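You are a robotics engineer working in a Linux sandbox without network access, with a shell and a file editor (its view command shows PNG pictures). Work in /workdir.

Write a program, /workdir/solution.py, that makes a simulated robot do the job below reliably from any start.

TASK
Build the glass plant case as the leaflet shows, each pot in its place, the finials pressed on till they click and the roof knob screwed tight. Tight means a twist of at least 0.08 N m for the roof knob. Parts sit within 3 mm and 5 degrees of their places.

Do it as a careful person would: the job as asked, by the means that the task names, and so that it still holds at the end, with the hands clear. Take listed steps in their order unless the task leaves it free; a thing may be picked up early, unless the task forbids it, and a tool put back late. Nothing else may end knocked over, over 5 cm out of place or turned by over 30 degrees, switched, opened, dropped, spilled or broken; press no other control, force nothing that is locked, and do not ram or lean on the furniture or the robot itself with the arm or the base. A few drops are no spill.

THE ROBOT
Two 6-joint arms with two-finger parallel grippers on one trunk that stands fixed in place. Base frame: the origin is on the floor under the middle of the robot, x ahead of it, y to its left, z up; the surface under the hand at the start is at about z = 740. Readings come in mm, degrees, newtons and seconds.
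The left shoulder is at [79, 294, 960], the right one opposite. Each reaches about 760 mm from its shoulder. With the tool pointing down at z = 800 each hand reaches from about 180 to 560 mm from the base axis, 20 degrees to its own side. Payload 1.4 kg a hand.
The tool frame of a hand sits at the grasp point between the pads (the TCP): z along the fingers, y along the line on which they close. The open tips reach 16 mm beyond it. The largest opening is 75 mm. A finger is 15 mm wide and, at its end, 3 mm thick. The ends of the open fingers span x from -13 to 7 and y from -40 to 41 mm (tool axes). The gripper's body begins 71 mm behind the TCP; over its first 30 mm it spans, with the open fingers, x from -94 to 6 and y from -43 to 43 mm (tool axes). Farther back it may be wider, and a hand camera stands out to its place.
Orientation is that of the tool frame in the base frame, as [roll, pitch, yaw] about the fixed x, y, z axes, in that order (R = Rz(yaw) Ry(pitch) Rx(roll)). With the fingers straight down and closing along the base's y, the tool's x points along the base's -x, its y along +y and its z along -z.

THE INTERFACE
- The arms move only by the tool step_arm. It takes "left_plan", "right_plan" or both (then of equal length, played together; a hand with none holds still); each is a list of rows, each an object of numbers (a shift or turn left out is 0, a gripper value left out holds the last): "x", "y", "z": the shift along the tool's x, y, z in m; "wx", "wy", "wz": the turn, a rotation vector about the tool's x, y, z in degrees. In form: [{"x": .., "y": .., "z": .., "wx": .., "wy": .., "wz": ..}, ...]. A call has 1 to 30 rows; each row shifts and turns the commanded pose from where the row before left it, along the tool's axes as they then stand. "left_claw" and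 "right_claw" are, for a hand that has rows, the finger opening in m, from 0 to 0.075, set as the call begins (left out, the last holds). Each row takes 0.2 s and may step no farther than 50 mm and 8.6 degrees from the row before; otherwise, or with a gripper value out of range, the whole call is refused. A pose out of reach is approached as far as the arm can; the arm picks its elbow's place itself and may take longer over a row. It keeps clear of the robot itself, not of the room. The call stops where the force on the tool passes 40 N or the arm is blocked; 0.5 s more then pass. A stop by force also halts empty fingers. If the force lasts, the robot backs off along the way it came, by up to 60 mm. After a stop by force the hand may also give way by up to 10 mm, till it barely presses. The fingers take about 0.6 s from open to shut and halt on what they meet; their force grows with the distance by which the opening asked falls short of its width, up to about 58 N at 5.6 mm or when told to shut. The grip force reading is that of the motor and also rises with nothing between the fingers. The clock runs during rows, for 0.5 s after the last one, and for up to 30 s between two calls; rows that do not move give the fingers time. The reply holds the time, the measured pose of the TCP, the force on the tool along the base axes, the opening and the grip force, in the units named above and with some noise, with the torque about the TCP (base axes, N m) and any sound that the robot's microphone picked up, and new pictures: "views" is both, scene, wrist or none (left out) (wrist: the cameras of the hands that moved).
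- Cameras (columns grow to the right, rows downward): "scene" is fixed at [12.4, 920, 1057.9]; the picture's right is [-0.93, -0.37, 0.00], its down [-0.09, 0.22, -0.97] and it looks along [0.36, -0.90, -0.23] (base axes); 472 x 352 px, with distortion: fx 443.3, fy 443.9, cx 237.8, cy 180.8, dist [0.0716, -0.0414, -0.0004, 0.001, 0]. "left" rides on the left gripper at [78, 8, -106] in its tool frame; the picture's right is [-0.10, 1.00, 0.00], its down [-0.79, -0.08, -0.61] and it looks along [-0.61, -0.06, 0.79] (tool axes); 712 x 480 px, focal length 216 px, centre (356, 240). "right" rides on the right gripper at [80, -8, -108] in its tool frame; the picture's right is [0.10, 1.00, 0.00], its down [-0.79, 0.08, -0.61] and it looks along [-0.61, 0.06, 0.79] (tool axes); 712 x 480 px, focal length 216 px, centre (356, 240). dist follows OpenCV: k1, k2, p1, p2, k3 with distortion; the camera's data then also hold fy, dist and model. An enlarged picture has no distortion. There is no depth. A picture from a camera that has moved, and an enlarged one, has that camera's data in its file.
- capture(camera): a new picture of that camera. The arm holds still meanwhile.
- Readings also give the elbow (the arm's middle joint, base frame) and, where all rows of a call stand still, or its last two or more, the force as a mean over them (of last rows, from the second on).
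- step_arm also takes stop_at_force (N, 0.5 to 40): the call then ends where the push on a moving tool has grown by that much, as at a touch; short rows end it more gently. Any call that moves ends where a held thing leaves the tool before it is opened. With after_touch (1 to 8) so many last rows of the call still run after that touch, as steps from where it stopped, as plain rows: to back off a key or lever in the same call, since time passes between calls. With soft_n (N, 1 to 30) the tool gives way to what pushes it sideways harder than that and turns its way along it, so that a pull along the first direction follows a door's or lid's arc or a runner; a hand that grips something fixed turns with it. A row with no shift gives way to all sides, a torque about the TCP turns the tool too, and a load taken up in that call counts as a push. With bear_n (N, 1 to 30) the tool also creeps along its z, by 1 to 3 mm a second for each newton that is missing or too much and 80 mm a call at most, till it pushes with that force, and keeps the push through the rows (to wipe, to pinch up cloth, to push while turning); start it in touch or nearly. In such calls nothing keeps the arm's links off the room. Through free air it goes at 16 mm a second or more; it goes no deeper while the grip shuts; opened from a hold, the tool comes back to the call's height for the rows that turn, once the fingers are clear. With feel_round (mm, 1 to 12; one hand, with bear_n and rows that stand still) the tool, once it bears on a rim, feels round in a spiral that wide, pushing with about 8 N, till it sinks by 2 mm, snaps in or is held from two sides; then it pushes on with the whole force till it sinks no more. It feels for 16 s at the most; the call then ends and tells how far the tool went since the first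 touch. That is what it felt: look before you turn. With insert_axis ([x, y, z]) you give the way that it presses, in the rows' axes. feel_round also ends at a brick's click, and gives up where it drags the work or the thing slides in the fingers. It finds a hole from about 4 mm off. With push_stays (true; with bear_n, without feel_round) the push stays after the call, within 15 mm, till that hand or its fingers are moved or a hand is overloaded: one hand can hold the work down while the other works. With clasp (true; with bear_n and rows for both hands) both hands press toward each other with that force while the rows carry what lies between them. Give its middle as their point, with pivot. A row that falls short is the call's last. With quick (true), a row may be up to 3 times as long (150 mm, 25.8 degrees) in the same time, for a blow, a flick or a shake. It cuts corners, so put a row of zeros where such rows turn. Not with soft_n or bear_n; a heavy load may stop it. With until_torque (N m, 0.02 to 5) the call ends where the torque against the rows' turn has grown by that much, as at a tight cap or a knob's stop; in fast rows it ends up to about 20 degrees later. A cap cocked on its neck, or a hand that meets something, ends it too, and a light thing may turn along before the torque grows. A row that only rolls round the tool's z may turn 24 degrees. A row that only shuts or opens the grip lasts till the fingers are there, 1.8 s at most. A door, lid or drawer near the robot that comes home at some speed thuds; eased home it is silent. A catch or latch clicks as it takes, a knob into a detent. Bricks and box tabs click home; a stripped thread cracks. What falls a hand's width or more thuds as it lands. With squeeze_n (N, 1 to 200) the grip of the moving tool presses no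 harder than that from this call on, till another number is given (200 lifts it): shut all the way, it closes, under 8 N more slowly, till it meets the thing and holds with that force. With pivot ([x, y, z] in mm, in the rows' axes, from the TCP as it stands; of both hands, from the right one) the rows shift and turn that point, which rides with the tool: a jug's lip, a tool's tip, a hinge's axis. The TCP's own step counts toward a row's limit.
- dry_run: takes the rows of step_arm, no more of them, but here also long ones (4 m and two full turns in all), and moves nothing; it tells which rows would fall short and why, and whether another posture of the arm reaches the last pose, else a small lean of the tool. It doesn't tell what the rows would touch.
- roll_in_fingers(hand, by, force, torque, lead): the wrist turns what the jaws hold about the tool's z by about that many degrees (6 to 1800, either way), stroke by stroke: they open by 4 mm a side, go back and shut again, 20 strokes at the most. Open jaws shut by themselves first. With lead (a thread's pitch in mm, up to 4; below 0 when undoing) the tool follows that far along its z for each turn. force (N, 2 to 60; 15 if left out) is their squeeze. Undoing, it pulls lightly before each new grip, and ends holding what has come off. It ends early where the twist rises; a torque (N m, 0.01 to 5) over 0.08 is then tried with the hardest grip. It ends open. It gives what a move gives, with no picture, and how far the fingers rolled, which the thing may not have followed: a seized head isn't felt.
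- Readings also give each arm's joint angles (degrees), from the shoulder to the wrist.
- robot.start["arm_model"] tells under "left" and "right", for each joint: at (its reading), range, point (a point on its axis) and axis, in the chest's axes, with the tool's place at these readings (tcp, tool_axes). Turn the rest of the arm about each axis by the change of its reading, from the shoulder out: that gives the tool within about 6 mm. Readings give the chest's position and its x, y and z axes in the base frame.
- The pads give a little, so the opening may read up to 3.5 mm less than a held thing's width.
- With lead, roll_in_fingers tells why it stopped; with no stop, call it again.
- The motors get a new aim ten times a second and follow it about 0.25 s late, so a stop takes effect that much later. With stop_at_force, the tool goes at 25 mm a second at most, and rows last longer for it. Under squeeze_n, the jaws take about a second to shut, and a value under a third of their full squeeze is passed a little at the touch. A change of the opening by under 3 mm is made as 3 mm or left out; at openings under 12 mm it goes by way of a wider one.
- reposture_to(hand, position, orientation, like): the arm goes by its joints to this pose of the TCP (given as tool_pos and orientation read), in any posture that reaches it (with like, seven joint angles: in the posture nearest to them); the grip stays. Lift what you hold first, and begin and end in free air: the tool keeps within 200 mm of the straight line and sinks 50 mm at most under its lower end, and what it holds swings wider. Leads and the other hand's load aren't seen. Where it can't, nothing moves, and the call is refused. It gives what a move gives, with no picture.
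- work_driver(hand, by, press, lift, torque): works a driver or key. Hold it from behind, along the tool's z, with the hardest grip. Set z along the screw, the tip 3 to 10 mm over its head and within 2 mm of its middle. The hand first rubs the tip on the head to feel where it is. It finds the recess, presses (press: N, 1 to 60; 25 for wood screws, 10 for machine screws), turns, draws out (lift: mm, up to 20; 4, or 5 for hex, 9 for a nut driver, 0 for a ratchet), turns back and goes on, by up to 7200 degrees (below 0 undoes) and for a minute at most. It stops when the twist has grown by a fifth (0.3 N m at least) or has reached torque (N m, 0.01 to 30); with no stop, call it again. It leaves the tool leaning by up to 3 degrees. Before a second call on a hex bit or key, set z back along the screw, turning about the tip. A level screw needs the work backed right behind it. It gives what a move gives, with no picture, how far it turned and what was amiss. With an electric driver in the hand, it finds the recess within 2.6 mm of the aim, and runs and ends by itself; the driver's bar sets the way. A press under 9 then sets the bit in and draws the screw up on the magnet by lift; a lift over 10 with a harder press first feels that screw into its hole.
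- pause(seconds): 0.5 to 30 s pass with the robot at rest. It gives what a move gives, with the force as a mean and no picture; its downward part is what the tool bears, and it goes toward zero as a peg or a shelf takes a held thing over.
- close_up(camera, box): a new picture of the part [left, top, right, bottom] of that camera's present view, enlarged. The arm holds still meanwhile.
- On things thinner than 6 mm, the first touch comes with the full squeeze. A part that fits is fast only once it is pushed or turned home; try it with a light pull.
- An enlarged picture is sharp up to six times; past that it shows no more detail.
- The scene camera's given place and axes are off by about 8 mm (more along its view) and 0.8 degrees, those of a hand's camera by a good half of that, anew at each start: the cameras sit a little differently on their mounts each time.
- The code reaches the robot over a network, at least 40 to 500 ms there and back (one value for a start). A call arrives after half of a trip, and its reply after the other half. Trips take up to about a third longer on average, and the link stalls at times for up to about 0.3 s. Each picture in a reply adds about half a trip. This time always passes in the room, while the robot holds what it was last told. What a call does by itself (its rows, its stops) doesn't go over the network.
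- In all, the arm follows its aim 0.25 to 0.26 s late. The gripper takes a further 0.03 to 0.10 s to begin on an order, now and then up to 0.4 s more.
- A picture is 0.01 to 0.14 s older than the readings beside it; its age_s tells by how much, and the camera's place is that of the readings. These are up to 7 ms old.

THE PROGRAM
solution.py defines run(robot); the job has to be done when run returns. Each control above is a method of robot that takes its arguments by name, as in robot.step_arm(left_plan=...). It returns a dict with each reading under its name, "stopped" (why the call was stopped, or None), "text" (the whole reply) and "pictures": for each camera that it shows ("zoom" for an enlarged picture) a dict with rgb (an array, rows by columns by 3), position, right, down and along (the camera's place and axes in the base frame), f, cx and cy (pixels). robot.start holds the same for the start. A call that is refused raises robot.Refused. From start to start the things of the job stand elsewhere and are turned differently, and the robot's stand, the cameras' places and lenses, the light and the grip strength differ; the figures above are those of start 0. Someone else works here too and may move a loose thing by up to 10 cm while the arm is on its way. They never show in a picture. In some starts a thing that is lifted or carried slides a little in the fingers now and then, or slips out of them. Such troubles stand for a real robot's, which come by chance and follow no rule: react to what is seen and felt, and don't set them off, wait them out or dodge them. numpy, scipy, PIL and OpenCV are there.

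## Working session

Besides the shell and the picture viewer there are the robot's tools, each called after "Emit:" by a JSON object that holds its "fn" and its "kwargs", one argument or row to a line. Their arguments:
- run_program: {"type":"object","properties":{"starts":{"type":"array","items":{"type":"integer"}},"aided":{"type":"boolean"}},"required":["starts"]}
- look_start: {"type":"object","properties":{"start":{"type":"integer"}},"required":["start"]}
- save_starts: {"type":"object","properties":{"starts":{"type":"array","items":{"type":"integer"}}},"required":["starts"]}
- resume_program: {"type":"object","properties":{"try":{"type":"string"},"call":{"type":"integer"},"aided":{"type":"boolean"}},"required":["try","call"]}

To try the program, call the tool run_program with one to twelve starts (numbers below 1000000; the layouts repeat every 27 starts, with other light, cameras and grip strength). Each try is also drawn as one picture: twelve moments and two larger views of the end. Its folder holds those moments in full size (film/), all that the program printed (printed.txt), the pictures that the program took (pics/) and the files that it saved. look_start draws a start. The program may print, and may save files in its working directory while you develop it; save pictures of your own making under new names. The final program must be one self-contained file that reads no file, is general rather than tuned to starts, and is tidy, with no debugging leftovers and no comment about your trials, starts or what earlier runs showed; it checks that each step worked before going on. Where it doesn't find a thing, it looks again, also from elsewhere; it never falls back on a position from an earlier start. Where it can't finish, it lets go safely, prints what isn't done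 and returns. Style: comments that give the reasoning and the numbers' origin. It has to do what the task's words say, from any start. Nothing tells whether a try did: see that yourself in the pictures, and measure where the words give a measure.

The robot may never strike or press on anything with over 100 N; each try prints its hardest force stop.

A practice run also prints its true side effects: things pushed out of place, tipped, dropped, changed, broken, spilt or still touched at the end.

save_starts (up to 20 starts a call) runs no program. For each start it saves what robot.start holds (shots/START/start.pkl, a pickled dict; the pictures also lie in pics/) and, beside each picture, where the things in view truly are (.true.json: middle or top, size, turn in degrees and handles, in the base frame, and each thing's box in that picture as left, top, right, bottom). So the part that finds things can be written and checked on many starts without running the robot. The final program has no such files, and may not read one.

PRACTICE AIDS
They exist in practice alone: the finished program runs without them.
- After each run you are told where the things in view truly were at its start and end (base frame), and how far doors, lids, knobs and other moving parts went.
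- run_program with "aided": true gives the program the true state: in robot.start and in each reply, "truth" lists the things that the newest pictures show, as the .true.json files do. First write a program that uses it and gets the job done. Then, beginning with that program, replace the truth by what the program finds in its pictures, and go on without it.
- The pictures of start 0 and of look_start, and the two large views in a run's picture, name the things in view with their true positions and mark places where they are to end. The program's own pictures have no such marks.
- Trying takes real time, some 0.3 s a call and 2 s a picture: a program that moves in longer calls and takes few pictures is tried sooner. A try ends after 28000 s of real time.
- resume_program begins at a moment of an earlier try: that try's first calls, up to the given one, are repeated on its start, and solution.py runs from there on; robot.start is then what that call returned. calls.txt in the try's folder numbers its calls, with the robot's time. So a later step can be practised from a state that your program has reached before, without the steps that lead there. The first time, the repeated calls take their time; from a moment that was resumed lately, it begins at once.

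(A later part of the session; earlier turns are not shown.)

```bash
cd /workdir/dev; cat src/60_bench.py src/50_arm.py
```

```text
# ---------------------------------------------------------------------------------------------
# What stands on the table, and how the arms get about without touching it
# ---------------------------------------------------------------------------------------------

NOWHERE = shift(z=-2000)  # where a thing is kept while its place is not known


class Thing:
    """A part or a holder. Its pose is kept relative to `base`: a holder, the plinth or an arm."""

    def __init__(self, name, kind, local=NOWHERE, base=None):
        self.name, self.kind, self.shape = name, kind, kind.shape
        self.local, self.base = local, base

    @property
    def pose(self):
        return self.base.pose @ self.local if self.base else self.local

    @property
    def middle(self):
        return place_of(self.pose, self.shape.middle)

    @property
    def lost(self):
        return self.pose[2, 3] < 0

    def put(self, pose, base=None):
        self.base = base
        self.local = inverse(base.pose) @ pose if base else pose

    def stance(self, pose):
        return min(self.kind.stances, key=lambda stance: abs(lean_of(stance) - lean_of(pose)))

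    def lay(self, seen):
        """Notes that it lies on the table, in the stance nearest to how it was seen."""
        stance = self.stance(seen)
        yaw = bearing(seen[:, 2]) if lean_of(stance) > 45 else yaw_of(seen)
        foot = place_of(seen, self.shape.middle) - place_of(turn(Z_AXIS, yaw) @ stance, self.shape.middle)
        self.put(flat_pose(foot[0], foot[1], TABLE, yaw) @ stance)


class Bench:
    # The table (set low, since fingertips must come close to it), the arms' platform with their
    # feet and its mast, and a ceiling below what the mast carries.
    FIXED = [box(0, 2000, -2000, 2000, 0, TABLE - 3), box(-300, 176, -420, 420, 780, 850),
             block(55, 55, 850, 1010, 68, 300), block(55, 55, 850, 1010, 68, -300),
             block(50, 50, 850, 2000, -50), block(2000, 2000, 1400, 2000)]
    PACE = np.array([7, 7, 6, 4, 4, 2.5])  # about how many mm the hand moves per degree of a joint

    def __init__(self, robot):
        self.arms = [Arm(robot, "left"), Arm(robot, "right")]
        self.things = []
        self.barred = []  # further room that is kept out of

    def add(self, *details):
        self.things.append(Thing(*details))
        return self.things[-1]

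    def carried(self, arm):
        return next((thing for thing in self.things if thing.base is arm), None)

    def family(self, thing):
        return [thing] + [other for other in self.things if other.base is thing]

    def solids(self, without=()):
        things = [thing for thing in self.things if thing not in without and not thing.lost]
        return np.concatenate([np.array(self.FIXED + self.barred)]
                              + [thing.shape.solids @ inverse(thing.pose) for thing in things])

    def blockers(self, without=()):
        """The solids that may hide one thing behind another."""
        things = [thing for thing in self.things if thing not in without and not thing.lost]
        return np.concatenate([self.FIXED[1:]] + [thing.shape.opaque @ inverse(thing.pose) for thing in things])

    def clearance(self, arm, q, width, solids, load=None):
        """For each posture, the least room between these solids and the hand, the forearm and a
        load (points in the tool frame), or between the hand and its own upper arm."""
        q = np.reshape(q, (-1, 6))
        if len(q) > 60:
            return np.concatenate([self.clearance(arm, some, width, solids, load)
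                                   for some in np.array_split(q, 2)])
        spheres = hand_spheres(round(width), tuple(arm.model.given_mount[:3, 3]))
        if load is not None:
            spheres = np.vstack([spheres, np.c_[load, np.zeros(len(load))]])
        centres = apply(arm.model.true_pose(q), spheres[:, :3])
        links, points = arm.kin.links(q + arm.model.joint_errors(q)), arm.kin.points
        shoulder, elbow, fourth = (place_of(links[j], points[j])[:, None] for j in (1, 2, 3))
        motor = place_of(links[3], points[4] - (46, 0, 0))[:, None]  # that of joint 5 stands out
        forearm = np.hstack([motor, fourth + np.linspace(0, 0.7, 4)[:, None] * (elbow - fourth)])
        along = np.clip(((centres - shoulder) * unit(elbow - shoulder)).sum(-1, keepdims=True), 0, 264)
        own = norm(centres - shoulder - along * unit(elbow - shoulder), axis=-1) - 36
        solids = np.concatenate([solids, [block(70, 70, 850, 1300, 75, -315 * arm.side)]])  # the parked arm
        room = np.minimum(depth_outside(solids, centres), own) - spheres[:, 3]
        return np.minimum(room.min(1), depth_outside(solids, forearm).min(1) - 44)

    @staticmethod
    def stopovers(arm, ends):
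        """Postures that a way between two others is likely to need."""
        back = np.array([0, -1, 0, 1, 0, 0])  # this raises the wrist at any reach and keeps its pitch
        sides = []
        for q in ends:
            tool = arm.model.true_pose(q)
            near = arm.joints_for(np.concatenate([raised(tool, [40, 90, 150]), tool @ shift(z=[-50, -100])]))
            sides.append(np.vstack([q + np.outer(range(4, 45, 5), back), near, near + 10 * back, near + 20 * back]))
        # Turning the hand while it is drawn in or stretched out gets it round things that it can't
        # pass over.
        rng = np.random.default_rng(0)
        first, last = (rng.choice(side, 130) for side in sides)
        middles = first + rng.uniform(0, 1, first.shape) * (last - first)
        middles += rng.uniform(-1, 1, first.shape) * [10, 8, 25, 25, 15, 15]
        return np.clip(np.vstack([*sides, middles]), *(arm.kin.limits + [3, -3]).T)

    def route(self, arm, goal, width):
        """Postures that lead to the goal with room to spare, or None. It is the shortest way in a
        net of stopovers, whose links are only checked when they are about to be used."""
        held = self.carried(arm)
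        solids = self.solids([held])
        load = apply(held.local, held.shape.hull) if held else None
        ends = np.array([arm.q, goal])
        room = self.clearance(arm, ends, width, solids, load)
        if room[1] < -2 or arm.kin.slack(goal) < -1:
            return None

        def apart(a, b):
            return norm((a[:, None] - b) * self.PACE, axis=-1)

        def spare(q):
            # A moving arm cuts corners by a centimetre, so the room must grow away from the ends.
            wanted = np.minimum((room + 0.06 * apart(q, ends)).min(1), 14) - 1
            return self.clearance(arm, q, width, solids, load) - wanted

        @functools.cache
        def spare_between(a, b):
            return spare(np.linspace(nodes[a], nodes[b], 3 + int(lengths[a, b] / 20))).min()

        nodes = self.stopovers(arm, ends)
        nodes = np.vstack([ends, nodes[(arm.kin.slack(nodes) > -5) & (spare(nodes) > -2)]])
        lengths = apart(nodes, nodes)
        for allowance in (0, 5):
            costs = lengths + 25
            for _ in range(400):
                before = dijkstra(costs, indices=1, return_predecessors=True)[1]
                way = [0]
                while way[-1] not in (1, -9999):
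                    way.append(before[way[-1]])
                if way[-1] != 1:
                    break
                blocked = [(a, b) for a, b in zip(way, way[1:]) if spare_between(a, b) < -allowance]
                if not blocked:
                    return nodes[way[1:]]
                for a, b in blocked:
                    costs[a, b] = costs[b, a] = np.inf
        return None

    def go(self, arm, *choices, opening=None):
        if gap(arm.pose, arm.aimed)[0] > 6:
            arm.resync()
        ways = (self.route(arm, arm.joints_for(tool), opening or arm.width) for tool in choices[:6])
        way = next((way for way in ways if way is not None), None)
        if way is None:
            raise Trouble("no free way for the %s arm" % arm.hand)
        arm.parked = False
        if arm.follow(way, 36 if self.carried(arm) else 46, opening=opening):
            raise Trouble("the %s arm was stopped: %s" % (arm.hand, arm.reply["stopped"]))

    def park(self, arm):
        """Out to its own side, where the other arm never comes."""
        if not arm.parked:
            self.go(arm, pointing((225, 510 * arm.side, 1010), 50 * arm.side))
            arm.parked = True

    def travel(self, arm, *choices, opening=None):
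        """Goes to the first of these tool poses that there is a way to."""
        for other in self.arms:
            if other is not arm:
                self.park(other)
        self.go(arm, *choices, opening=opening)

    def viewpoints(self, arm, point, distance, without=()):
        """Tool poses that the arm can take with a point about this far off in the clear part of
        its camera's view, the camera's places, and a cost for each."""
        turned, tilt, side, back = combinations(range(-90, 91, 30), range(-15, 61, 15), (-25, 0, 25),
                                                np.array([1, 1.35, 1.8, 2.4]) * (distance - 120))
        # The point is put 20 degrees off the fingers' line, where they hide least.
        tools = (pointing(point, bearing(point[:2] - arm.kin.base), tilt, side) @ turn(Z_AXIS, -turned)
                 @ shift(0.36 * (back + 108) - 80, 0, -back))
        q = arm.joints_for(tools)
        keep = np.flatnonzero(arm.kin.slack(q) > 4)
        keep = keep[self.clearance(arm, q[keep], arm.width, self.solids([self.carried(arm)])) > 16]
        eyes = place_of(tools[keep], arm.model.given_mount[:3, 3])
        slant = np.degrees(np.arccos(unit(eyes - point)[:, 2]))
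        blockers = self.blockers(without)
        blocked = sum(hidden(blockers, point + (9 * a, 9 * b, 0), eyes, 2) for a, b in CORNERS)
        return tools[keep], eyes, norm(eyes - point, axis=1) / distance + (slant / 60) ** 2 + 0.5 * blocked


# ---------------------------------------------------------------------------------------------
# Moving and looking with one arm
# ---------------------------------------------------------------------------------------------

class Trouble(Exception):
    """A step did not work out."""


def camera_pose(picture):
    T = shift(*picture["position"])
    axes = np.array([picture["right"], picture["down"], picture["along"]]).T
    T[:3, :3] = Rotation.from_matrix(axes).as_matrix()
    return T


class Arm:
    """Poses given to and by this class are true poses; joint angles are readings."""

    def __init__(self, robot, hand):
        self.robot, self.hand = robot, hand
        self.side = 1 if hand == "left" else -1
        self.kin = Kinematics(robot.start["arm_model"][hand], np.array(robot.start["chest position"]))
        self.held_width = 0.0  # what the fingers read when they closed on their load
        self.clicked = False
        self.note(robot.start)
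        mount = inverse(self.kin.forward(self.q)) @ camera_pose(robot.start["pictures"][hand])
        self.model = ArmModel(self.kin, mount)
        self.aim = self.kin.forward(self.q)  # the commanded pose, in the readings' terms
        self.sag = np.zeros(3)  # how far off its command the tool last came to rest in free air
        self.parked = False

    def note(self, reply):
        read = shift(*reply[self.hand + "_tool_pos"])
        read[:3, :3] = Rotation.from_euler("xyz", reply[self.hand + "_orientation"], degrees=True).as_matrix()
        self.q = self.kin.joints_for(read)
        self.width = reply[self.hand + "_width"]
        self.force = np.array(reply[self.hand + "_ft_force"])
        self.twist = reply[self.hand + "_ft_torque"][2]
        self.clicked |= any(sound in reply["text"] for sound in ("snap", "click"))
        self.reply = reply

    def resync(self):
        """After the robot has changed the command by itself, that is taken to be where the tool is."""
        self.aim = self.kin.forward(self.q)

    @property
    def slipped(self):
        return self.width < max(self.held_width - 5, self.held_width / 2)

    @property
    def pose(self):
        return self.model.true_pose(self.q)

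    def joints_for(self, T):
        return self.model.joints_for(T)

    def play(self, rows, opening=None, **options):
        """Sends rows of (shift in mm, turn in degrees). Says whether the robot stopped them."""
        keys = ("x", "y", "z", "wx", "wy", "wz")
        plan = [dict(zip(keys, map(float, np.multiply(row, [1e-3] * 3 + [1] * 3)))) for row in rows]
        if opening is not None:
            options[self.hand + "_claw"] = float(np.clip(opening, 0, 75)) / 1000
        for first in range(0, len(plan), 30):
            self.note(self.robot.step_arm(**{self.hand + "_plan": plan[first:first + 30]}, **options))
            if self.reply["stopped"]:
                self.resync()
                break
        else:
            self.aim = functools.reduce(np.matmul, from_vector(rows), self.aim)
        if self.slipped:
            raise Trouble("the %s hand lost its load" % self.hand)
        return bool(self.reply["stopped"])

    def follow(self, postures, stride=40.0, wait=0, **options):
        """Passes through these postures, at up to `stride` mm a row, easing in and out, after
        `wait` rows at rest."""
        corners = np.vstack([self.kin.joints_for(self.aim), postures])
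        fine = np.vstack([np.linspace(a, b, 12, endpoint=False) for a, b in zip(corners, corners[1:])]
                         + [corners[-1:]])
        poses = self.kin.forward(fine)
        distance, angle = gap(poses[:-1], poses[1:])
        way = np.r_[0, np.cumsum(np.maximum(distance, 5.5 * angle))] / stride
        count = int(np.ceil(way[-1] + 1.0)) if way[-1] > 0.3 else 1
        speeds = np.minimum(np.minimum(np.arange(count), np.arange(count)[::-1]) / 2 + 0.5, 1)
        marks = np.r_[0, np.cumsum(speeds)] / speeds.sum() * way[-1]
        poses = self.kin.forward(np.transpose([np.interp(marks, way, joint) for joint in fine.T]))
        rows = np.pad(to_vector(inverse(poses[:-1]) @ poses[1:]), ((wait, 1), (0, 0)))
        return self.play(rows, **options)

    @property
    def aimed(self):
        """Where the tool would be if nothing held it back."""
        return self.model.true_pose(self.kin.joints_for(self.aim))

    @property
    def lag(self):
        """How far the tool is held above its command."""
        return self.pose[2, 3] - self.aimed[2, 3]

    def slide(self, *goals, stride=25.0, **options):
        """Moves the command straight to each goal in turn."""
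        poses = [between(A, B, np.linspace(0, 1, 2 + int(gap(A, B)[0] / 12))[1:])
                 for A, B in zip((self.aimed, *goals), goals)]
        return self.follow(self.joints_for(np.concatenate(poses)), stride, **options)

    def nudge(self, goal, point, share, down=0.0):
        """Changes the command by a share of what the tool lacks to the goal, turning about a point
        of the tool frame, and takes it `down` besides."""
        here = shift(*place_of(self.pose, point))
        miss = to_vector(inverse(here) @ goal @ inverse(self.pose) @ here)
        return self.slide(raised(here @ from_vector(share * miss) @ inverse(here) @ self.aimed, -down), stride=12)

    def settle(self, goal, points=((0, 0, 0),), within=0.6):
        """Brings some points of the tool frame to where they are at the goal. The joints stick and
        then slip by about a millimetre, so each correction takes only part of the miss."""
        for _ in range(5):
            if norm((apply(goal, points) - apply(self.pose, points)) * [1, 1, 0.5], axis=1).max() < within:
                break
            self.nudge(goal, np.mean(points, 0), 0.7)
        self.sag = np.clip((self.pose - self.aimed)[:3, 3], -3, 3)

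    def set_fingers(self, opening, **options):
        self.play([np.zeros(6)], opening, **options)

    def picture(self, box):
        return self.robot.close_up(camera=self.hand, box=[float(side) for side in box])["pictures"]["zoom"]

    def view(self, point=None, radius=0.0, box=None):
        """A new picture: whole, or enlarged to a box of pixels or to `radius` mm round a point."""
        whole = self.robot.start["pictures"][self.hand]
        size = np.array(whole["rgb"].shape[1::-1], float)
        if point is not None:
            seen = place_of(inverse(self.pose @ self.model.mount()), point)
            depth = max(seen[2], 30)
            half = size / 2 * np.clip(2 * radius * whole["f"] / depth / size[1], 1 / 6, 1)
            middle = np.clip(seen[:2] / depth * whole["f"] + size / 2, half, size - half)
            box = (*(middle - half), *(middle + half))
        picture = self.picture(box or (0, 0, *size))
        return View(picture, self.pose @ self.model.mount(), hand_solids(self.width) @ inverse(self.pose))
```

```bash
cd /workdir/dev; cat src/65_survey.py src/35_kinds.py
```

```text
# ---------------------------------------------------------------------------------------------
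# Finding the things
# ---------------------------------------------------------------------------------------------

def table_doubt(T, view, slid, unsure=1.3, spun=None):
    """How a thing may be off: slid over the table by so many mm and spun by so many degrees, and
    seen from a camera whose pose is good to about `unsure` mm and 0.3 times as many degrees."""
    spun = 0.7 * slid if spun is None else spun
    return np.hstack([doubt_about(T, shift(*T[:3, 3]), [slid, slid, 0.7, 0, 0, spun]),
                      doubt_about(T, view.pose, unsure * np.array([1, 1, 1, 0.3, 0.3, 0.3]))])


def as_one(things):
    return Group([(thing.shape, inverse(things[0].pose) @ thing.pose) for thing in things])


class Survey(Bench):
    # Tool places (x, y, heading, tilt) from which the left hand sees its half of the table.
    SWEEP = ((300, 95, -25, 0), (370, 100, -20, 30), (300, 330, 0, 0), (400, 310, 0, 30),
             (290, 480, 15, 10), (380, 470, 0, 30))

    def __init__(self, robot):
        super().__init__(robot)
        self.calibration = Calibration({arm.hand: arm.model for arm in self.arms})
        self.mat = None
        self.eyes = []  # from where it has looked in vain
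        self.plinth = self.add("plinth", PLINTH)
        self.rack, self.stand = self.add("pane rack", RACK), self.add("post stand", STAND)
        self.easel, self.frame = self.add("leaflet", EASEL), self.add("frame", FRAME)
        self.roof, self.grid = self.add("roof", ROOF), self.add("grid", GRID)
        self.knob = self.add("knob", KNOB)
        self.pots = [self.add("pot", POT) for _ in range(4)]
        self.finials = [self.add("finial", FINIAL) for _ in range(4)]
        self.posts = [self.add("post", POST, shift(x, 0, 5), self.stand) for x in (-69, -23, 23, 69)]
        self.panes = [self.add("pane", SHORT_PANE if y < 0 else LONG_PANE, shift(0, y, 5), self.rack)
                      for y in SLOTS]

    def sight_fingers(self, arm):
        """The fingers are a known shape at a known place in the tool frame: they tell how the
        camera truly sits."""
        for opening in (25, 75):
            arm.set_fingers(opening)
            view = View(arm.picture((236, 160, 476, 322)), arm.model.mount())
            doubt = doubt_about(np.eye(4), view.pose, ArmModel.SPREAD[ArmModel.MOUNT])
            fit = fit_pose(finger_shape(arm.width), np.eye(4), doubt, [view])
            if fit.good():
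                self.calibration.add_fingers(arm.hand, view, fit)
        self.calibration.solve()

    def first_sight(self, arm):
        """Finds the plinth while the arm's readings may still be 6 degrees off."""
        shape = PLINTH.shape
        for y, tilt in ((40, 12), (130, 25), (-60, 12), (220, 15), (-30, 30)):
            self.travel(arm, pointing((310, y + 30 * arm.side, 990), -25 * arm.side, tilt))
            view = arm.view()
            search = Search([view], 9, (450, 50), (330, 420))
            guesses = search.places(plan_edges(shape, np.eye(4)), range(0, 180, 5), 12)
            fits = [fit_pose(shape, T, table_doubt(T, view, 4, 8), [view]) for T in guesses]
            for fit in sorted(fits, key=lambda fit: -fit.share):
                if not fit.good(0.6, 200):
                    continue
                # The top frame has nearly the same outline, only lower.
                T = raised(fit.pose, 7)
                if fit.share > fit_pose(FRAME.shape, T, table_doubt(T, view, 8, 8), [view]).share:
                    return view, fit
        raise Trouble("the plinth was not found")

    def calibrate(self, arm):
        """Looks at the plinth from postures as unlike as may be, and fits the arm's errors, till
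        the pictures come out as foreseen."""
        plinth = self.plinth
        self.sight_fingers(arm)
        view, fit = self.first_sight(arm)
        if not plinth.lost and abs(wrapped(yaw_of(fit.pose) - yaw_of(plinth.pose))) > 90:
            T = fit.pose @ turn(Z_AXIS, 180)
            fit = fit_pose(plinth.shape, T, table_doubt(T, view, 4, 8), [view], rough=False)
        used, foreseen = [], 0
        while len(used) < 12:
            if fit.good(0.55, 100):
                foreseen = foreseen + 1 if gap(fit.pose, plinth.pose)[0] < 4 else 0
                self.calibration.add_sighting(arm.hand, arm.q, view, fit)
                self.calibration.solve()
                plinth.put(self.calibration.plinth)
            used.append(arm.q)
            if len(used) >= 6 and foreseen >= 2:
                return
            tools, _, cost = self.viewpoints(arm, plinth.middle, 290, [plinth])
            unlike = norm((arm.joints_for(tools)[:, None] - used) * [1, 1, 1, 1, 1.5, 0.6], axis=2).min(1)
            self.travel(arm, *tools[np.argsort(cost - unlike / 40)])
            view = arm.view(plinth.middle, 135)
            for unsure in (3, 7, 14):
                fit = fit_pose(plinth.shape, plinth.pose, table_doubt(plinth.pose, view, 1, unsure), [view])
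                if fit.good(0.55, 100):
                    break
        raise Trouble("the %s arm's pictures do not agree with its readings" % arm.hand)

    def sweep(self, arm):
        arm.set_fingers(0)
        views = []
        for x, y, heading, tilt in self.SWEEP:
            self.travel(arm, pointing((x, y * arm.side, 1005), heading * arm.side, tilt))
            views.append(arm.view(box=(166, 4, 546, 260)))  # the part above the fingers
        return views

    def look_at(self, point, radius, without=(), arms=None, like=None):
        """A picture of a point from a good place, not far from the posture `like` if one is given,
        and not from where it has looked in vain."""
        options = []
        for arm in arms or self.arms:
            tools, eyes, cost = self.viewpoints(arm, point, max(240, 150 + radius), without)
            way = norm((arm.joints_for(tools) - (arm.q if like is None else like)) * self.PACE, axis=1)
            cost += way / 700 + 0.2 * arm.parked + sum(np.exp(-norm(eyes - eye, axis=1) / 90) for eye in self.eyes)
            if len(cost):
                options.append((cost.min(), arm.side, arm, tools[np.argsort(cost)]))
        if not options:
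            raise Trouble("there is no place to look from")
        _, _, arm, tools = min(options)
        self.travel(arm, *tools)
        return arm.view(point, radius)

    def on_mat(self, points):
        """How far points lie inside the mat's outline."""
        corners = self.mat
        inwards = unit((np.roll(corners, -1, 0) - corners) @ [[0, 1], [-1, 0]])
        return (points[..., :2] @ inwards.T - (corners * inwards).sum(1)).min(-1)

    def judge(self, thing, guess, views, spun):
        """Fits a thing in the two views that should show most of it. Gives a merit (true ones
        reach 0.6 to 0.95), the pose and the colour within its outline."""
        family = self.family(thing) if thing is self.stand else [thing]  # the stand is dark, its posts white
        shape, blockers = as_one(family), self.blockers(family)
        views = [view.behind(blockers) for view in views if view.shows(apply(guess, thing.shape.hull)).any()]
        views.sort(key=lambda view: -len(visible_edges(thing.shape, guess, view))
                   * (view.f / norm(view.eye - guess[:3, 3])) ** 1.5)
        unsure = 3 if thing.kind.brass else 1.3  # its dark rim can make brass look smaller, so farther
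        fits = [fit_pose(shape, guess, table_doubt(guess, view, 4, unsure, spun), [view]) for view in views[:2]]
        if not fits:
            return 0.0, guess, None
        merit = np.mean([max(fit.share * min(fit.count / 20, 1) - 0.008 * fit.surprise ** 2, 0) for fit in fits])
        if thing.kind.brass:
            merit *= np.mean([brassiness(thing.shape, fit.pose, view) for fit, view in zip(fits, views)])
        colours = outline_colours(thing.shape, fits[0].pose, views[0], 2) if thing.kind is POT else np.ones((1, 3))
        return merit, fits[0].pose, np.median(shares(colours), 0)

    def guesses(self, thing, search, stances, count):
        """Where the search's views may show such a thing, best first."""
        kind, guesses = thing.kind, [(0.0, NOWHERE, None)]
        others = self.solids()[len(self.FIXED + self.barred):]
        liking = (self.on_mat(search.cells) > -75) & (depth_outside(others, search.cells + (0, 0, 12)) > 5)
        liking &= search.cells[..., 0] > self.mat[:, 0].min() - 25  # beyond the table's rim is the floor
        if kind.brass:
            liking = liking * (np.clip(search.brass(9), 0, 0.15) + 0.02)
        step = int(np.clip(300 / thing.shape.radius, 2, 15))  # so that no edge is skipped by over 5 mm
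        for stance in stances:
            lopsided = lean_of(stance) > 45 or self.family(thing)[1:]
            yaws = range(0, 360 if lopsided else 360 // kind.fold, step)
            if kind is EASEL:  # it faces the robot from behind the work
                liking &= (search.cells[..., 0] > self.plinth.pose[0, 3] + 70)
                liking &= (search.cells[..., 0] < self.mat[:, 0].min() + 540)
                yaws = range(-30, 31, step)
            for T in search.places(plan_edges(as_one(self.family(thing)), stance), yaws, count, liking):
                guesses.append(self.judge(thing, T @ stance, search.views, step))
        # The yellow pot passes for brass, but two things can't share a place.
        guesses = [guess for guess in guesses
                   if kind is EASEL or depth_outside(others, apply(guess[1], thing.shape.hull)).min() > -5]
        return sorted(guesses, key=lambda guess: -guess[0])

    def find(self, things, search, stances):
        """Finds those of these alike things that are lost. A doubtful guess gets a close look."""
        missing = [thing for thing in things if thing.lost]
        kind, vain = things[0].kind, []
        for merit, pose, colour in self.guesses(missing[0], search, stances, 5 + len(missing) * (8 if kind.brass else 3)):
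            middle = place_of(pose, kind.shape.middle)
            if not missing or merit < 0.3 or len(vain) > 3:
                break
            if any(norm(middle - other) < 14 for other in vain + [thing.middle for thing in self.things]):
                continue
            if merit < 0.7 and kind is not EASEL:
                view = self.look_at(middle, kind.shape.radius + 55).behind(self.blockers())
                closer = Search([view], 4, middle[:2], [kind.shape.radius + 30] * 2)
                merit, pose, colour = self.guesses(missing[0], closer, stances, 4)[0]
            if merit > 0.5:
                missing[0].colour = colour
                missing.pop(0).lay(pose)
            else:
                vain.append(middle)
        return not missing

    def look_for(self, things, near, stances=None, spots=99):
        """Looks where the things were, from two sides, and then all over the mat."""
        low, high = self.mat.min(0), self.mat.max(0)
        grid = combinations(np.arange(low[0] + 70, 790, 170), np.linspace(low[1] + 70, high[1] - 70, 6)).T
        self.eyes = []
        for x, y in ([near[:2]] * 2 + sorted(grid, key=lambda spot: norm(spot - near[:2])))[:spots]:
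            try:
                view = self.look_at(np.array([x, y, TABLE + 10]), 110 + things[0].shape.radius)
                search = Search([view.behind(self.blockers())], 5, (x, y), (260, 260))
                if self.find(things, search, stances or things[0].kind.stances):
                    self.eyes = []
                    return True
                self.eyes = [view.eye]
            except Trouble:
                continue
        return False

    def survey(self):
        # Nothing of the kit stands higher than the posts, except the leaflet at the back.
        self.barred = [box(0, 2000, -2000, 2000, 0, 900), box(600, 2000, -2000, 2000, 0, 1100)]
        for arm in self.arms:
            self.calibrate(arm)
        search = Search([view.behind(self.blockers()) for arm in self.arms[::-1] for view in self.sweep(arm)])
        self.mat = search.mat()
        for things in ([self.rack], [self.stand], [self.easel], [self.frame], [self.roof], [self.grid],
                       self.pots, [self.knob], self.finials):
            usual = things[0].kind.stances[:1]
            if not self.find(things, search, usual) and things[0] is not self.easel:
                known = [thing.middle for thing in things if not thing.lost] or [self.plinth.middle]
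                # A finial or the knob may be hidden for now, and is looked for again in its turn.
                if not self.look_for(things, np.mean(known, 0), usual) and not things[0].kind.brass:
                    raise Trouble("a %s was not found" % things[0].name)
        self.name_pots()
        # Other work lies beside the mat, none of it higher than a pot.
        across = np.concatenate([self.mat[:, 1]] + [apply(thing.pose, thing.shape.hull)[:, 1] + side
                                                    for thing in self.things if not thing.lost for side in (20, -20)])
        self.barred = [box(0, 2000, across.max() + 25, 2000, 0, TABLE + 70),
                       box(0, 2000, across.min() - 25, -2000, 0, TABLE + 70)]

    def name_pots(self):
        """Shares out the four colours so that they fit best, which a colour cast does not upset."""
        names = min(itertools.permutations(POT_COLOURS), key=lambda names: sum(
            norm(pot.colour - POT_COLOURS[name]) ** 2 for pot, name in zip(self.pots, names)))
        for pot, name in zip(self.pots, names):
            pot.name = name + " pot"


def pinches(point, below, tilts, headings=(0,)):
    """Tool poses that pinch a point, with the lowest corner of the fingertips `below` mm under it."""
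    heading, tilt = combinations(headings, tilts)
    t = np.radians(tilt)
    return pointing(point, heading, tilt, back=15.5 - (below - 6.2 * np.abs(np.sin(t))) / np.cos(t))


class Kind:
    """How things of one shape are found and held.

    fold:    how many times the shape repeats round its z
    width:   what is between the fingers
    back:    from how far off the fingers come, to start clear of it
    grips:   tool poses in its frame with which it can be set in its place
    rough:   further grips, only good for bringing it to a better spot or for turning it
    stances: how it may lie on the table, the usual way first
    """

    def __init__(self, shape, fold, width=0, back=0, grips=(), rough=(), stances=(np.eye(4),), brass=False):
        self.shape, self.fold, self.width, self.back = shape, fold, width, back
        self.spins = turn(Z_AXIS, np.arange(fold) * 360 / fold)
        self.exact = sum(map(len, grips))
        self.grips = np.concatenate([np.zeros((0, 4, 4)), *grips, *rough])
        self.openings = max(width, 6) + np.where(np.arange(len(self.grips)) < self.exact, 14, 28)
        slant = np.abs(self.grips[:, 2, 1])  # of the line on which the fingers close, to its z
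        self.level, self.askew = slant < 0.25, (slant >= 0.25) & (slant < 0.85)
        self.stances, self.brass = stances, brass

    @property
    def sparse(self):
        """The same with fewer ways to hold it, for quick estimates."""
        other = copy.copy(self)
        other.spins, other.grips = thinned(self.spins, 12), self.grips[:self.exact]
        other.level, other.askew = self.level[:self.exact], self.askew[:self.exact]
        return other


def lying(shape, height, lean=90):
    """The stance of a thing on its side, with its top towards +x and its origin at this height."""
    return shift(-shape.middle[2], 0, height) @ turn(Y_AXIS, lean)


def toppled_grips(stance, z, below, tilts=(-31, -15, 0, 20, 35, 46, 52), headings=(0, 180)):
    """Grips at a point of the axis of a thing that has fallen over. A hand that leans far towards
    its foot can stand it up; the others can lay it down in a better direction for that."""
    return inverse(stance) @ pinches(place_of(stance, (0, 0, z)), below, tilts, headings)


ASKEW = np.add.outer((0, 180), (0, 25, -25, 50, -50)).ravel()  # headings along a lying thing and askew to it


def finial_kind():
    """A finial lies on its side and ends upright, so the hand's two tilts add up to a right angle.
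    It is held at the top of its collar, which keeps the fingertips off the frame."""
    shape = turned_shape([(7.3, 0), (7.3, 12.9), (4.5, 16), (6.4, 20.1), (6.2, 21.7), (1, 29)])
    stance = lying(shape, 7.3)
    collar, middle = apply(stance, [(0, 0, 11.5), (0, 0, 7)])
    grips = [pinches(collar, 5.3, (0, -15, -31)), pinches(collar, 5.3, (45, 50), (180,))]
    tilts = (-30, -15, 0, 20, 35, 46, 52)
    rough = [pinches(middle, 5, tilts, ASKEW)]
    # End on, the pads must cover its point with their lowest corner.
    rough += [turn(Z_AXIS, heading) @ shift(x=0.08 * np.array(tilts)) @ pinches((0, 0, 7.3), 5.5, tilts)
              for heading in (72, 90, 108, 252, 270, 288)]
    grips, rough = ([inverse(stance) @ grip for grip in some] for some in (grips, rough))
    grips.append(pinches((0, 0, 10), 6.5, (-15, 0, 15, 30)))
    return Kind(shape, 24, 14.6, 30, grips, rough, (stance, np.eye(4)), brass=True)


def pot_kind():
    shape = pot_shape()
    fallen = lying(shape, 13.5, 79.6)  # on its foot's edge and its rim's
    return Kind(shape, 24, 38, 52, [pinches((0, 0, 33.5), 7, (-15, 0, 15, 30))],
                [pinches((0, 0, 33.5), 8, (40, 48, 54, 59)), toppled_grips(fallen, 31, 10, headings=ASKEW)], (np.eye(4), fallen))


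def post_kind():
    """With its camera over a post the hand could not see the post's foot, so it leans little that way."""
    shape = post_shape()
    fallen = lying(shape, 8)
    grips = [pointing((0, 0, 112), 0, (-12, 0, 12, 24, 36, 46, 56)), toppled_grips(fallen, 112, 5.5, (-31,), (0,))]
    rough = [toppled_grips(fallen, z, 5.5, (-15, 0, 25, 46), ASKEW) for z in (35, 105)]
    return Kind(shape, 4, 16, 62, grips, rough, (fallen,))


def knob_kind():
    shape = turned_shape([(7, 0), (7, 9), (12.9, 13.3), (12.9, 22.4), (11.5, 24.5), (1, 29.3)])
    fallen = lying(shape, 12.9)
    rough = [pinches((0, 0, 18), 8, (0, 47, 52, 55)), toppled_grips(fallen, 17, 8, headings=range(0, 360, 15))]
    return Kind(shape, 24, 26, 32, [pinches((0, 0, 18), 8, (15, 30, 40))], rough, (np.eye(4), fallen), brass=True)


TILTS = (-30, -15, 0, 15, 30, 44)  # beyond these, the camera or the wrist would touch the table
PLINTH = Kind(plinth_shape(), 2, 26.9, 24,
              [pinches((x, 59.5, 17), 7, TILTS[1:5], (0, 180)) for x in range(-56, 57, 14)]
              + [pinches((84.5, y, 17), 7, TILTS[1:5], (90, 270)) for y in range(-32, 33, 16)])
GRID = Kind(grid_shape(), 2, 5.6, 30, [pinches((0, y, 27), 10, np.arange(-30, 46, 7.5), (90,)) for y in (0, -6)])
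# A pane is held deep, since the arm can't point down far out when it is high up. At other tilts
# than these, the fingers or the camera would meet a post.
LONG_PANE = Kind(pane_shape(75.5), 2, 3, 62, [pointing((-4, 0, 74), 0, (13, 19, 25, 30))])
SHORT_PANE = Kind(pane_shape(50.5), 2, 3, 62, [pointing((-4, 0, 74), 0, (23, 27))])
FRAME = Kind(frame_shape(), 2, 24.1, 22,
             [pinches((0, 55, 5), 3.5, TILTS, (0, 180)), pinches((80, 0, 5), 3.5, TILTS, (90, 270))])
ROOF = Kind(roof_shape(), 2, 20, 34, [pinches((0, 0, 56), 6, TILTS, (0, 90))],
            [pinches((0, 0, 56), 6, (52, 58, 63), (0, 45, 90, 135))])
FINIAL, KNOB, POT, POST = finial_kind(), knob_kind(), pot_kind(), post_kind()
STAND, RACK = Kind(stand_shape(), 2), Kind(rack_shape(), 1)
EASEL = Kind(easel_shape(), 1)

# Shares of red, green and blue in the pictures.
BRASS = (0.51, 0.37, 0.12)
POT_COLOURS = {"orange": (0.58, 0.28, 0.14), "blue": (0.19, 0.32, 0.49),
               "yellow": (0.50, 0.39, 0.11), "white": (0.35, 0.34, 0.31)}
```

```bash
cd /workdir/dev; cat src/40_vision.py; cat xdev.py; cat lib.py
```

```text
# ---------------------------------------------------------------------------------------------
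# Seeing: a part is found by laying its edges on the edges of a picture
# ---------------------------------------------------------------------------------------------

DIRECTIONS = 8  # edge directions told apart in the coarse search


class View:
    """One picture, with the camera's pose and the solids that may stand in its way."""

    def __init__(self, picture, pose, blockers=()):
        self.rgb = picture["rgb"]
        self.f = picture["f"]
        self.centre = np.array([picture["cx"], picture["cy"]]) - 0.5  # pixel 0 spans 0 to 1
        self.size = np.array(self.rgb.shape[1::-1])
        self.pose, self.eye = pose, pose[:3, 3]
        self.blockers = np.reshape(blockers, (-1, PLANES, 4))
        # The root evens out the contrast between dark and light parts.
        smooth = cv2.GaussianBlur(16 * np.sqrt(self.rgb.astype(np.float32) + 8), (0, 0), 0.9)
        self.dx = cv2.Sobel(smooth, -1, 1, 0, scale=0.125)
        self.dy = cv2.Sobel(smooth, -1, 0, 1, scale=0.125)
        # Most pixels show no edge, so the median gradient is the camera's grain.
        grain = np.median(np.sqrt((self.dx[::4, ::4] ** 2 + self.dy[::4, ::4] ** 2).sum(-1)))
        self.faint = max(2.2 * grain, 1.5)
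        self.distances = self.distance_maps()
        # Where the picture is burnt out, white on white shows no edge.
        grey = self.rgb.mean(2, dtype=np.float32)
        self.glare = cv2.erode(grey, np.ones((7, 7))) > max(0.92 * np.percentile(grey[::4, ::4], 99), 180)

    def distance_maps(self):
        """For each direction, the pixels to the nearest edge that runs about that way."""
        dx, dy = (np.int16(8 * d) for d in (self.dx, self.dy))
        is_edge = cv2.Canny(dx, dy, 8 * self.faint, 14 * self.faint, L2gradient=True) > 0
        rows, columns = np.nonzero(is_edge)
        gx, gy = self.dx[rows, columns], self.dy[rows, columns]
        angle = 0.5 * np.arctan2(2 * (gx * gy).sum(1), (gx * gx - gy * gy).sum(1)) + np.pi / 2
        maps = []
        for k in range(DIRECTIONS):
            off = (angle / np.pi * DIRECTIONS - k + DIRECTIONS / 2) % DIRECTIONS
            near = np.abs(off - DIRECTIONS / 2) < 0.95
            image = np.ones(is_edge.shape, np.uint8)
            image[rows[near], columns[near]] = 0
            maps.append(cv2.distanceTransform(image, cv2.DIST_L2, 3))
        return np.minimum(maps, 1e3).astype(np.float16)

    def behind(self, solids):
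        """The same view, with more that may stand in its way."""
        other = copy.copy(self)
        other.blockers = np.concatenate([self.blockers, solids])
        return other

    def pixels(self, points):
        """Pixels of points in the camera's frame."""
        return points[..., :2] / np.maximum(points[..., 2:], 1e-3) * self.f + self.centre

    def inside(self, pixels, border=3):
        return ((pixels > border) & (pixels < self.size - 1 - border)).all(-1)

    def shows(self, points):
        """Which points are in the picture and not hidden. The blockers are grown a little, since
        they are only known to a millimetre or so."""
        local = apply(inverse(self.pose), points)
        shown = self.inside(self.pixels(local)) & (local[:, 2] > 20)
        shown[shown] = ~hidden(self.blockers, self.eye, points[shown], 0.8)
        return shown

    def colours(self, points):
        """Red, green and blue at those of the points that the picture shows."""
        shown = self.shows(points)
        columns, rows = self.pixels(apply(inverse(self.pose), points[shown])).round().astype(int).T
        return shown, self.rgb[rows, columns] + 6.0  # so that black counts as grey

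    def trace(self, T, edges):
        """Camera coordinates, pixels and picture directions of the edges of a part at T."""
        seen_from = inverse(self.pose) @ T
        points = apply(seen_from, edges[:, :3])
        along = edges[:, 3:] @ np.swapaxes(seen_from[..., :3, :3], -1, -2)
        across = along[..., :2] * points[..., 2:] - points[..., :2] * along[..., 2:]
        return points, self.pixels(points), across

    def edge_distance(self, pixels, directions):
        angle = np.arctan2(directions[..., 1], directions[..., 0])
        k = np.round(angle / np.pi * DIRECTIONS).astype(int) % DIRECTIONS
        at = np.clip(pixels + 0.5, 0, self.size - 1).astype(int)
        return self.distances[k, at[..., 1], at[..., 0]].astype(np.float32)

    def edge_offsets(self, pixels, normals, reach):
        """For each sample, the sub-pixel way along its normal to the likeliest edge, and whether
        there is one."""
        steps = np.arange(-reach - 1, reach + 1.1, 0.5)
        at = (pixels[:, None] + steps[:, None] * normals[:, None]).astype(np.float32)
        dx, dy = (cv2.remap(d, at, None, cv2.INTER_CUBIC) for d in (self.dx, self.dy))
        nx, ny = normals[:, 0, None, None], normals[:, 1, None, None]
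        across, along = norm(dx * nx + dy * ny, axis=2), norm(dx * ny - dy * nx, axis=2)
        before, here, after = across[:, :-2], across[:, 1:-1], across[:, 2:]
        peak = (here >= before) & (here > after) & (here > self.faint) & (here > 1.7 * along[:, 1:-1])
        liking = peak * here / (here + 3 * self.faint) * np.exp(-1.5 * (steps[1:-1] / reach) ** 2)
        row, best = np.arange(len(pixels)), liking.argmax(1)
        a, b, c = before[row, best], here[row, best], after[row, best]
        return steps[best + 1] + 0.25 * (a - c) / np.minimum(a - 2 * b + c, -1e-6), peak[row, best]


def visible_edges(shape, T, view):
    """The edge samples of a shape at T which this view should show."""
    edges = shape.edges_from(place_of(inverse(T), view.eye))
    points, _, across = view.trace(T, edges)
    edges = edges[norm(across, axis=1) > 0.2 * points[:, 2]]  # not those seen end on
    return edges[view.shows(apply(T, edges[:, :3]))]


def doubt_about(T, frame, spreads):
    """Columns of small motions of the pose T, in its own axes, for independent shifts along and
    turns about the axes of another frame."""
    relative = inverse(T) @ frame
    R, p = relative[:3, :3], relative[:3, 3]
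    columns = np.zeros((6, 6))
    columns[:3, :3] = columns[3:, 3:] = R
    columns[:3, 3:] = np.radians(np.cross(p, R.T).T)
    return columns * spreads


def support(view, poses, edges, slack):
    """For each pose, the share of the samples that have an edge within about `slack` mm."""
    points, pixels, across = view.trace(poses, edges)
    allowed = np.maximum(slack * view.f / np.maximum(points[..., 2], 20), 1.8)
    near = np.maximum(1 - (view.edge_distance(pixels, across) / allowed) ** 2, 0)
    return np.where(view.inside(pixels) & (points[..., 2] > 20), near, 0.2).mean(-1)


def thinned(rows, count):
    return rows[np.linspace(0, len(rows) - 1, min(count, len(rows))).astype(int)]


def edge_slopes(view, T, edges):
    """Pixels and normals of edge samples, and how a small motion of T moves them along the normal."""
    points, pixels, across = view.trace(T, edges)
    normals = unit(np.c_[-across[:, 1], across[:, 0]])
    pull = np.c_[normals, -(normals * points[:, :2]).sum(1) / points[:, 2]] * view.f / points[:, 2:]
    pull = pull @ view.pose[:3, :3].T @ T[:3, :3]
    return pixels, normals, np.c_[pull, np.radians(np.cross(edges[:, :3], pull))]


def settle_roughly(shape, guess, root, views):
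    """Random search with a shrinking tolerance, so that no nearby wrong edge holds the fit.
    A pose is guess @ from_vector(root @ u), with u of unit spread. Gives the best few u."""
    sets = [(view, thinned(visible_edges(shape, guess, view), 110)) for view in views]
    sets = [(view, edges) for view, edges in sets if len(edges) > 5]
    if not sets:
        return np.zeros((1, 6))
    moves = np.vstack([edge_slopes(view, guess, edges)[2] @ root * view.trace(guess, edges)[0][:, 2:]
                       / view.f for view, edges in sets])  # mm per unit of u
    stiffness = moves.T @ moves / len(moves)
    slack = max(0.6 * np.sqrt(np.trace(stiffness)), 0.6)
    rng = np.random.default_rng(0)
    u = np.vstack([np.zeros(6), 1.2 * rng.standard_normal((900, 6))])
    while True:
        poses = guess @ from_vector(u @ root.T)
        score = sum(len(edges) * support(view, poses, edges, slack) for view, edges in sets)
        u = u[np.argsort(0.004 * (u ** 2).sum(1) - score / len(moves))]
        if slack <= 0.6:
            return u[:1]
        slack = max(0.55 * slack, 0.6)
        step = np.linalg.cholesky(np.linalg.inv(8 * stiffness / slack ** 2 + 3 * np.eye(6)))
        u = np.vstack([u[:25], np.repeat(u[:25], 16, 0) + rng.standard_normal((400, 6)) @ step.T])


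class Fit:
    """A fitted pose. `share` of the visible edge samples (`count` of them) lie on picture edges;
    `information` is what the pictures alone tell about the pose, `spread` what doubt is left."""

    def __init__(self, pose, share=0.0, count=0, information=None, spread=None, surprise=0.0):
        self.pose, self.share, self.count = pose, share, count
        self.information, self.spread, self.surprise = information, spread, surprise

    def good(self, share=0.5, count=25):
        return self.share >= share and self.count >= count and self.surprise < 5


def fit_pose(shape, guess, doubt, views, rough=True):
    """The pose near `guess` at which the shape's edges lie best on the views' edges. The columns
    of `doubt` say how the guess may be wrong."""
    root = np.linalg.cholesky(doubt @ doubt.T + 1e-6 * np.eye(6))
    u = settle_roughly(shape, guess, root, views)[0] if rough else np.zeros(6)
    for reach in (5, 3.5, 2.5, 2):
        T = guess @ from_vector(root @ u)
        matches, total = [], 0
        for view in views:
            edges = visible_edges(shape, T, view)
            if len(edges):
                pixels, normals, _ = edge_slopes(view, T, edges)
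                offsets, found = view.edge_offsets(pixels, normals, reach)
                matches.append((view, edges[found], (pixels + offsets[:, None] * normals)[found]))
                total += (found | ~view.glare[tuple(pixels.round().astype(int).T[::-1])]).sum()
        if sum(len(edges) for _, edges, _ in matches) < 6:
            return Fit(guess)
        for _ in range(3):
            T = guess @ from_vector(root @ u)
            misses, slopes = [], []
            for view, edges, targets in matches:
                pixels, normals, slope = edge_slopes(view, T, edges)
                misses.append(((pixels - targets) * normals).sum(1))
                slopes.append(slope)
            miss, slope = np.concatenate(misses), np.vstack(slopes)
            # Neighbouring samples err together, so each counts as good to only 1.2 pixels.
            weight = 1 / (1 + (miss / (0.3 * reach)) ** 2) / 1.2 ** 2
            information = slope.T @ (slope * weight[:, None])
            stiffness = root.T @ information @ root + np.eye(6)
            u = u - np.linalg.solve(stiffness, root.T @ slope.T @ (weight * miss) + u)
    count = int((np.abs(miss) < 1.1).sum())
    spread = np.sqrt(np.diag(root @ np.linalg.inv(stiffness) @ root.T))
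    return Fit(guess @ from_vector(root @ u), count / total, count, information, spread, norm(u))


# ======================= development harness (never in the final file) =======================
import pickle,time,os,traceback,json
np.set_printoptions(precision=2,suppress=True,linewidth=200)
CFG=json.load(open('/workdir/dev/cfg.json'))
T0=time.time(); LOGF=open('trace.txt','w'); PICS=[0]
def log(*a): print('[%d %.0fs]'%(Proxy.calls,time.time()-T0),*a,file=LOGF,flush=True)
class Proxy:
    calls=0
    def __init__(s,robot,start): s.robot,s.start,s.Refused=robot,start,robot.Refused
    def __getattr__(s,name):
        f=getattr(s.robot,name)
        def call(**k):
            r=f(**k); Proxy.calls+=1; Proxy.last=r
            extra=[l for l in r['text'].split('\n') if not l.startswith(('left_','right_','clock','chest','left joints','right joints','stops so far'))] if name!='close_up' else []
            if r.get('stopped') or extra: log('  !',name,r.get('stopped'),extra)
            return r
        return call
def state(job):
    ref=lambda b:None if b is None else ('arm',job.arms.index(b)) if b in job.arms else ('thing',job.things.index(b))
    return dict(things=[(t.name,t.local,ref(t.base)) for t in job.things],arms=[(a.model.errors,a.aim,a.q,a.width,a.parked) for a in job.arms],
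        attrs={k:v for k,v in vars(job).items() if k in('mat','barred','kept_clear','coming','front','rack_home')},start=job.arms[0].robot.start,calls=Proxy.calls)
def restore(job,st):
    for t,(n,l,b) in zip(job.things,st['things']): t.name,t.local,t.base=n,l,(None if b is None else (job.arms if b[0]=='arm' else job.things)[b[1]])
    for a,v in zip(job.arms,st['arms']): a.model.errors,a.aim,a.q,a.width,a.parked=v
    if job.roof.base: job.roof.local[2,3]=137
    vars(job).update(st['attrs'])
def drawn(view,shape,T):
    img=np.ascontiguousarray(view.rgb[:,:,::-1]); E=visible_edges(shape,T,view)
    if len(E):
        px,n,_=edge_slopes(view,T,E); o,f=view.edge_offsets(px,n,2)
        for (u,v),ok in zip(px,f&(abs(o)<1.1)): cv2.circle(img,(int(round(u*8)),int(round(v*8))),7,(255,0,255) if ok else (255,255,0),-1,cv2.LINE_AA,3)
    return img
_fit=fit_pose; WHO=['']
def fit_pose(shape,guess,doubt,views,rough=True):
    f=_fit(shape,guess,doubt,views,rough)
    if WHO[0]:
        PICS[0]+=1; d=shift(*guess[:3,3]); d=to_vector(inverse(d)@f.pose@inverse(guess)@d)
        log('   fit#%d'%PICS[0],WHO[0],'sh %.2f n %d su %.1f'%(f.share,f.count,f.surprise),'d',d,'sd',f.spread)
        cv2.imwrite('f%03d.jpg'%PICS[0],np.hstack([drawn(v,shape,f.pose) for v in views]))
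        if CFG.get('keep'): pickle.dump((guess,doubt,[(v.rgb,v.f,v.centre,v.pose,v.blockers) for v in views],WHO[0],f.pose),open('f%03d.pkl'%PICS[0],'wb'))
    return f
def wrap(cls,name,before=None,after=None):
    f=getattr(cls,name)
    def g(self,*a,**k):
        if before: before(self,*a,**k)
        try: r=f(self,*a,**k)
        finally:
            if name=='see': WHO[0]=''
        if after: after(self,r,*a,**k)
        return r
    setattr(cls,name,g)
def _leg(s,l,t=None,*a,**k):
    if l is None: return log(' no leg')
    t=t if isinstance(t,Thing) else s.plinth; A=t.pose@l.grip; B=l.seat.pose@l.spin@l.grip
    log(' leg',t.name,l.arm.hand,'from',A[:3,3].round(),'lean %.0f'%(180-lean_of(A)),'to',B[:3,3].round(),'lean %.0f'%(180-lean_of(B)),l.seat.base.name if l.seat.base else 'table')
wrap(Job,'plan',after=_leg); wrap(Job,'best_site',after=_leg)
wrap(Job,'see',before=lambda s,things,*a,**k:WHO.__setitem__(0,things[0].name+('(held)' if things[0].base in s.arms else '')))
wrap(Job,'lower',after=lambda s,h,arm,*a:log('  lowered h %.1f lag %.1f'%(h,arm.lag),'F',arm.force))
wrap(Job,'look_at',after=lambda s,v,p,*a,**k:log('  look',np.round(p)))
wrap(Job,'find',after=lambda s,r,things,*a:log(' find',things[0].name,r,*[np.round(t.middle[:2]) for t in things]))
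wrap(Job,'judge',after=lambda s,r,t,g,views,*a:len(views)==1 and r[0]>.3 and log('    judge',t.name,'%.2f'%r[0],r[1][:3,3],r[2]))
def _knob(s,r,arm,knob):
    log('  first turn done, joints',arm.q,'F',arm.force,'Tz',arm.twist)
    if CFG.get('moves'):
        try: g=s.see_both(arm,knob,s.seats[KNOB]); log('  knob rel seat',to_vector(inverse(g)@knob.pose))
        except Trouble: pass
wrap(Job,'start_thread',before=lambda s,arm,knob:log('  first turn from',arm.q),after=_knob)
wrap(Job,'see_both',after=lambda s,g,arm,t,seat:CFG.get('moves') and log('   rel seat',place_of(inverse(g)@t.pose,(0,0,0))))
_tr=Trouble.__init__
class Halt(Exception): pass
NTR=[0]; JOB=[None]
def _trouble(s,*a):
    log('  TROUBLE',*a); _tr(s,*a); NTR[0]+='no hand can' not in a[0]
    pickle.dump(state(JOB[0]),open('tr%04d.pkl'%Proxy.calls,'wb'))
    if NTR[0]>=CFG.get('halt',999): raise Halt(*a)
Trouble.__init__=_trouble
def _play(a,r,rows,opening=None,**k):
    if CFG.get('moves'): log('      mv',len(rows),'at',a.pose[:3,3],'lag',a.pose[:3,3]-a.aimed[:3,3],'rot %.1f'%gap(a.pose,a.aimed)[1],'F',a.force,'w',a.width,'Tz',a.twist)
wrap(Arm,'play',after=_play)
DROP=str(CFG.get('drop','')).split(',')
def _drop(s,r,t,leg):
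    n=t.name.split()[-1]
    if n in DROP and t.base is leg.arm:
        DROP.remove(n); log('  DROP',t.name); leg.arm.held_width=200; leg.arm.play([np.zeros(6)]*2,leg.arm.width+9)
wrap(Job,'take',after=_drop)
def run(robot):
    st=pickle.load(open(CFG['ck'],'rb')) if CFG.get('ck') and robot.start['clock']>0 else None

    log('begin',time.strftime('%H:%M:%S'))
    job=JOB[0]=Job(Proxy(robot,st['start'] if st else robot.start)); first=0
    if st: restore(job,st); Proxy.calls=st['calls']; first=st['step']
    try:
        for i,(name,step) in enumerate(list(job.steps())+[('end',lambda:None)]):
            if i<first: continue
            pickle.dump(dict(state(job),step=i),open('ck%02d.pkl'%i,'wb')); log('STEP',i,name)
            if i>=CFG.get('until',99): break
            if CFG.get('extra') and i==CFG.get('extra_at',first): exec(open(CFG['extra']).read(),dict(globals(),job=job)); break
            step()
        print('reached step',i,'calls',Proxy.calls,'real %.0f'%(time.time()-T0),'cpu %.0f'%time.process_time())
    except Exception: print('step',i,name,'call',Proxy.calls,traceback.format_exc()[-700:])
import os,glob
os.environ.setdefault('OMP_NUM_THREADS','1'); os.environ.setdefault('OPENBLAS_NUM_THREADS','1')
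import pickle,sys,time
sys.path.insert(0,'/workdir/dev')
for f in sorted(glob.glob('/workdir/dev/src/[0-8]*.py')): exec(compile(open(f).read(),f,'exec'))
from mont import mont
np.set_printoptions(precision=2,suppress=True,linewidth=200)
def load_ck(run,step,cls=None,robot=None):
    st=pickle.load(open(f'/tmp/fail{step}.pkl' if run=='mock' else glob.glob(f'/workdir/runs/{run}*')[0]+(f'/ck{step:02d}.pkl' if step<40 else f'/tr{step:04d}.pkl'),'rb'))
    class R: start=st['start']
    job=(cls or Job)(robot(st['start']) if robot else R)
    for t,(n,l,b) in zip(job.things,st['things']): t.name,t.local,t.base=n,l,(None if b is None else (job.arms if b[0]=='arm' else job.things)[b[1]])
    for a,v in zip(job.arms,st['arms']): a.model.errors,a.aim,a.q,a.width,a.parked=v
    vars(job).update(st['attrs']); job.st=st; return job
def plan_picture(job,name='/tmp/plan.png',extra=()):
    img=np.full((700,1300,3),255,np.uint8); px=lambda p:np.int32(np.c_[650-p[:,1],830-p[:,0]])
    cv2.polylines(img,[px(job.mat)],True,(0,160,0))
    for t,T,c in [(t,t.pose,(0,0,0)) for t in job.things if not t.lost]+list(extra):
        p=px(apply(T,t.shape.hull)); cv2.polylines(img,[cv2.convexHull(p)],True,c); cv2.putText(img,t.name[:6],tuple(p.mean(0).astype(int)-(20,0)),0,.4,(200,0,0))
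    cv2.imwrite(name,img)
import json
def view_of(run,call,job,hand,width=50):
    d=glob.glob(f'/workdir/runs/{run}*')[0]; calls=[int(l.split()[0]) for l in open(d+'/calls.txt') if 'close_up' in l]
    files=sorted(glob.glob(d+'/pics/*_zoom.png'),key=lambda f:int(os.path.basename(f).split('_')[0])); d=files[calls.index(call)-len(calls)][:-4]
    p=json.load(open(d+'.json')); p['rgb']=np.ascontiguousarray(cv2.imread(d+'.png')[:,:,::-1])
    arm=job.arms[hand=='right']; arm.q=arm.kin.joints_for(camera_pose(p)@inverse(arm.model.given_mount))
    return View(p,arm.pose@arm.model.mount(),hand_solids(width)@inverse(arm.pose))
def drawn(view,shape,T,reach=2):
    img=np.ascontiguousarray(view.rgb[:,:,::-1]); E=visible_edges(shape,T,view)
    if len(E):
        px,n,_=edge_slopes(view,T,E); o,f=view.edge_offsets(px,n,reach)
        for (u,v),ok in zip(px,f&(abs(o)<1.1)): cv2.circle(img,(int(round(u*8)),int(round(v*8))),7,(255,0,255) if ok else (255,255,0),-1,cv2.LINE_AA,3)
    return img
```

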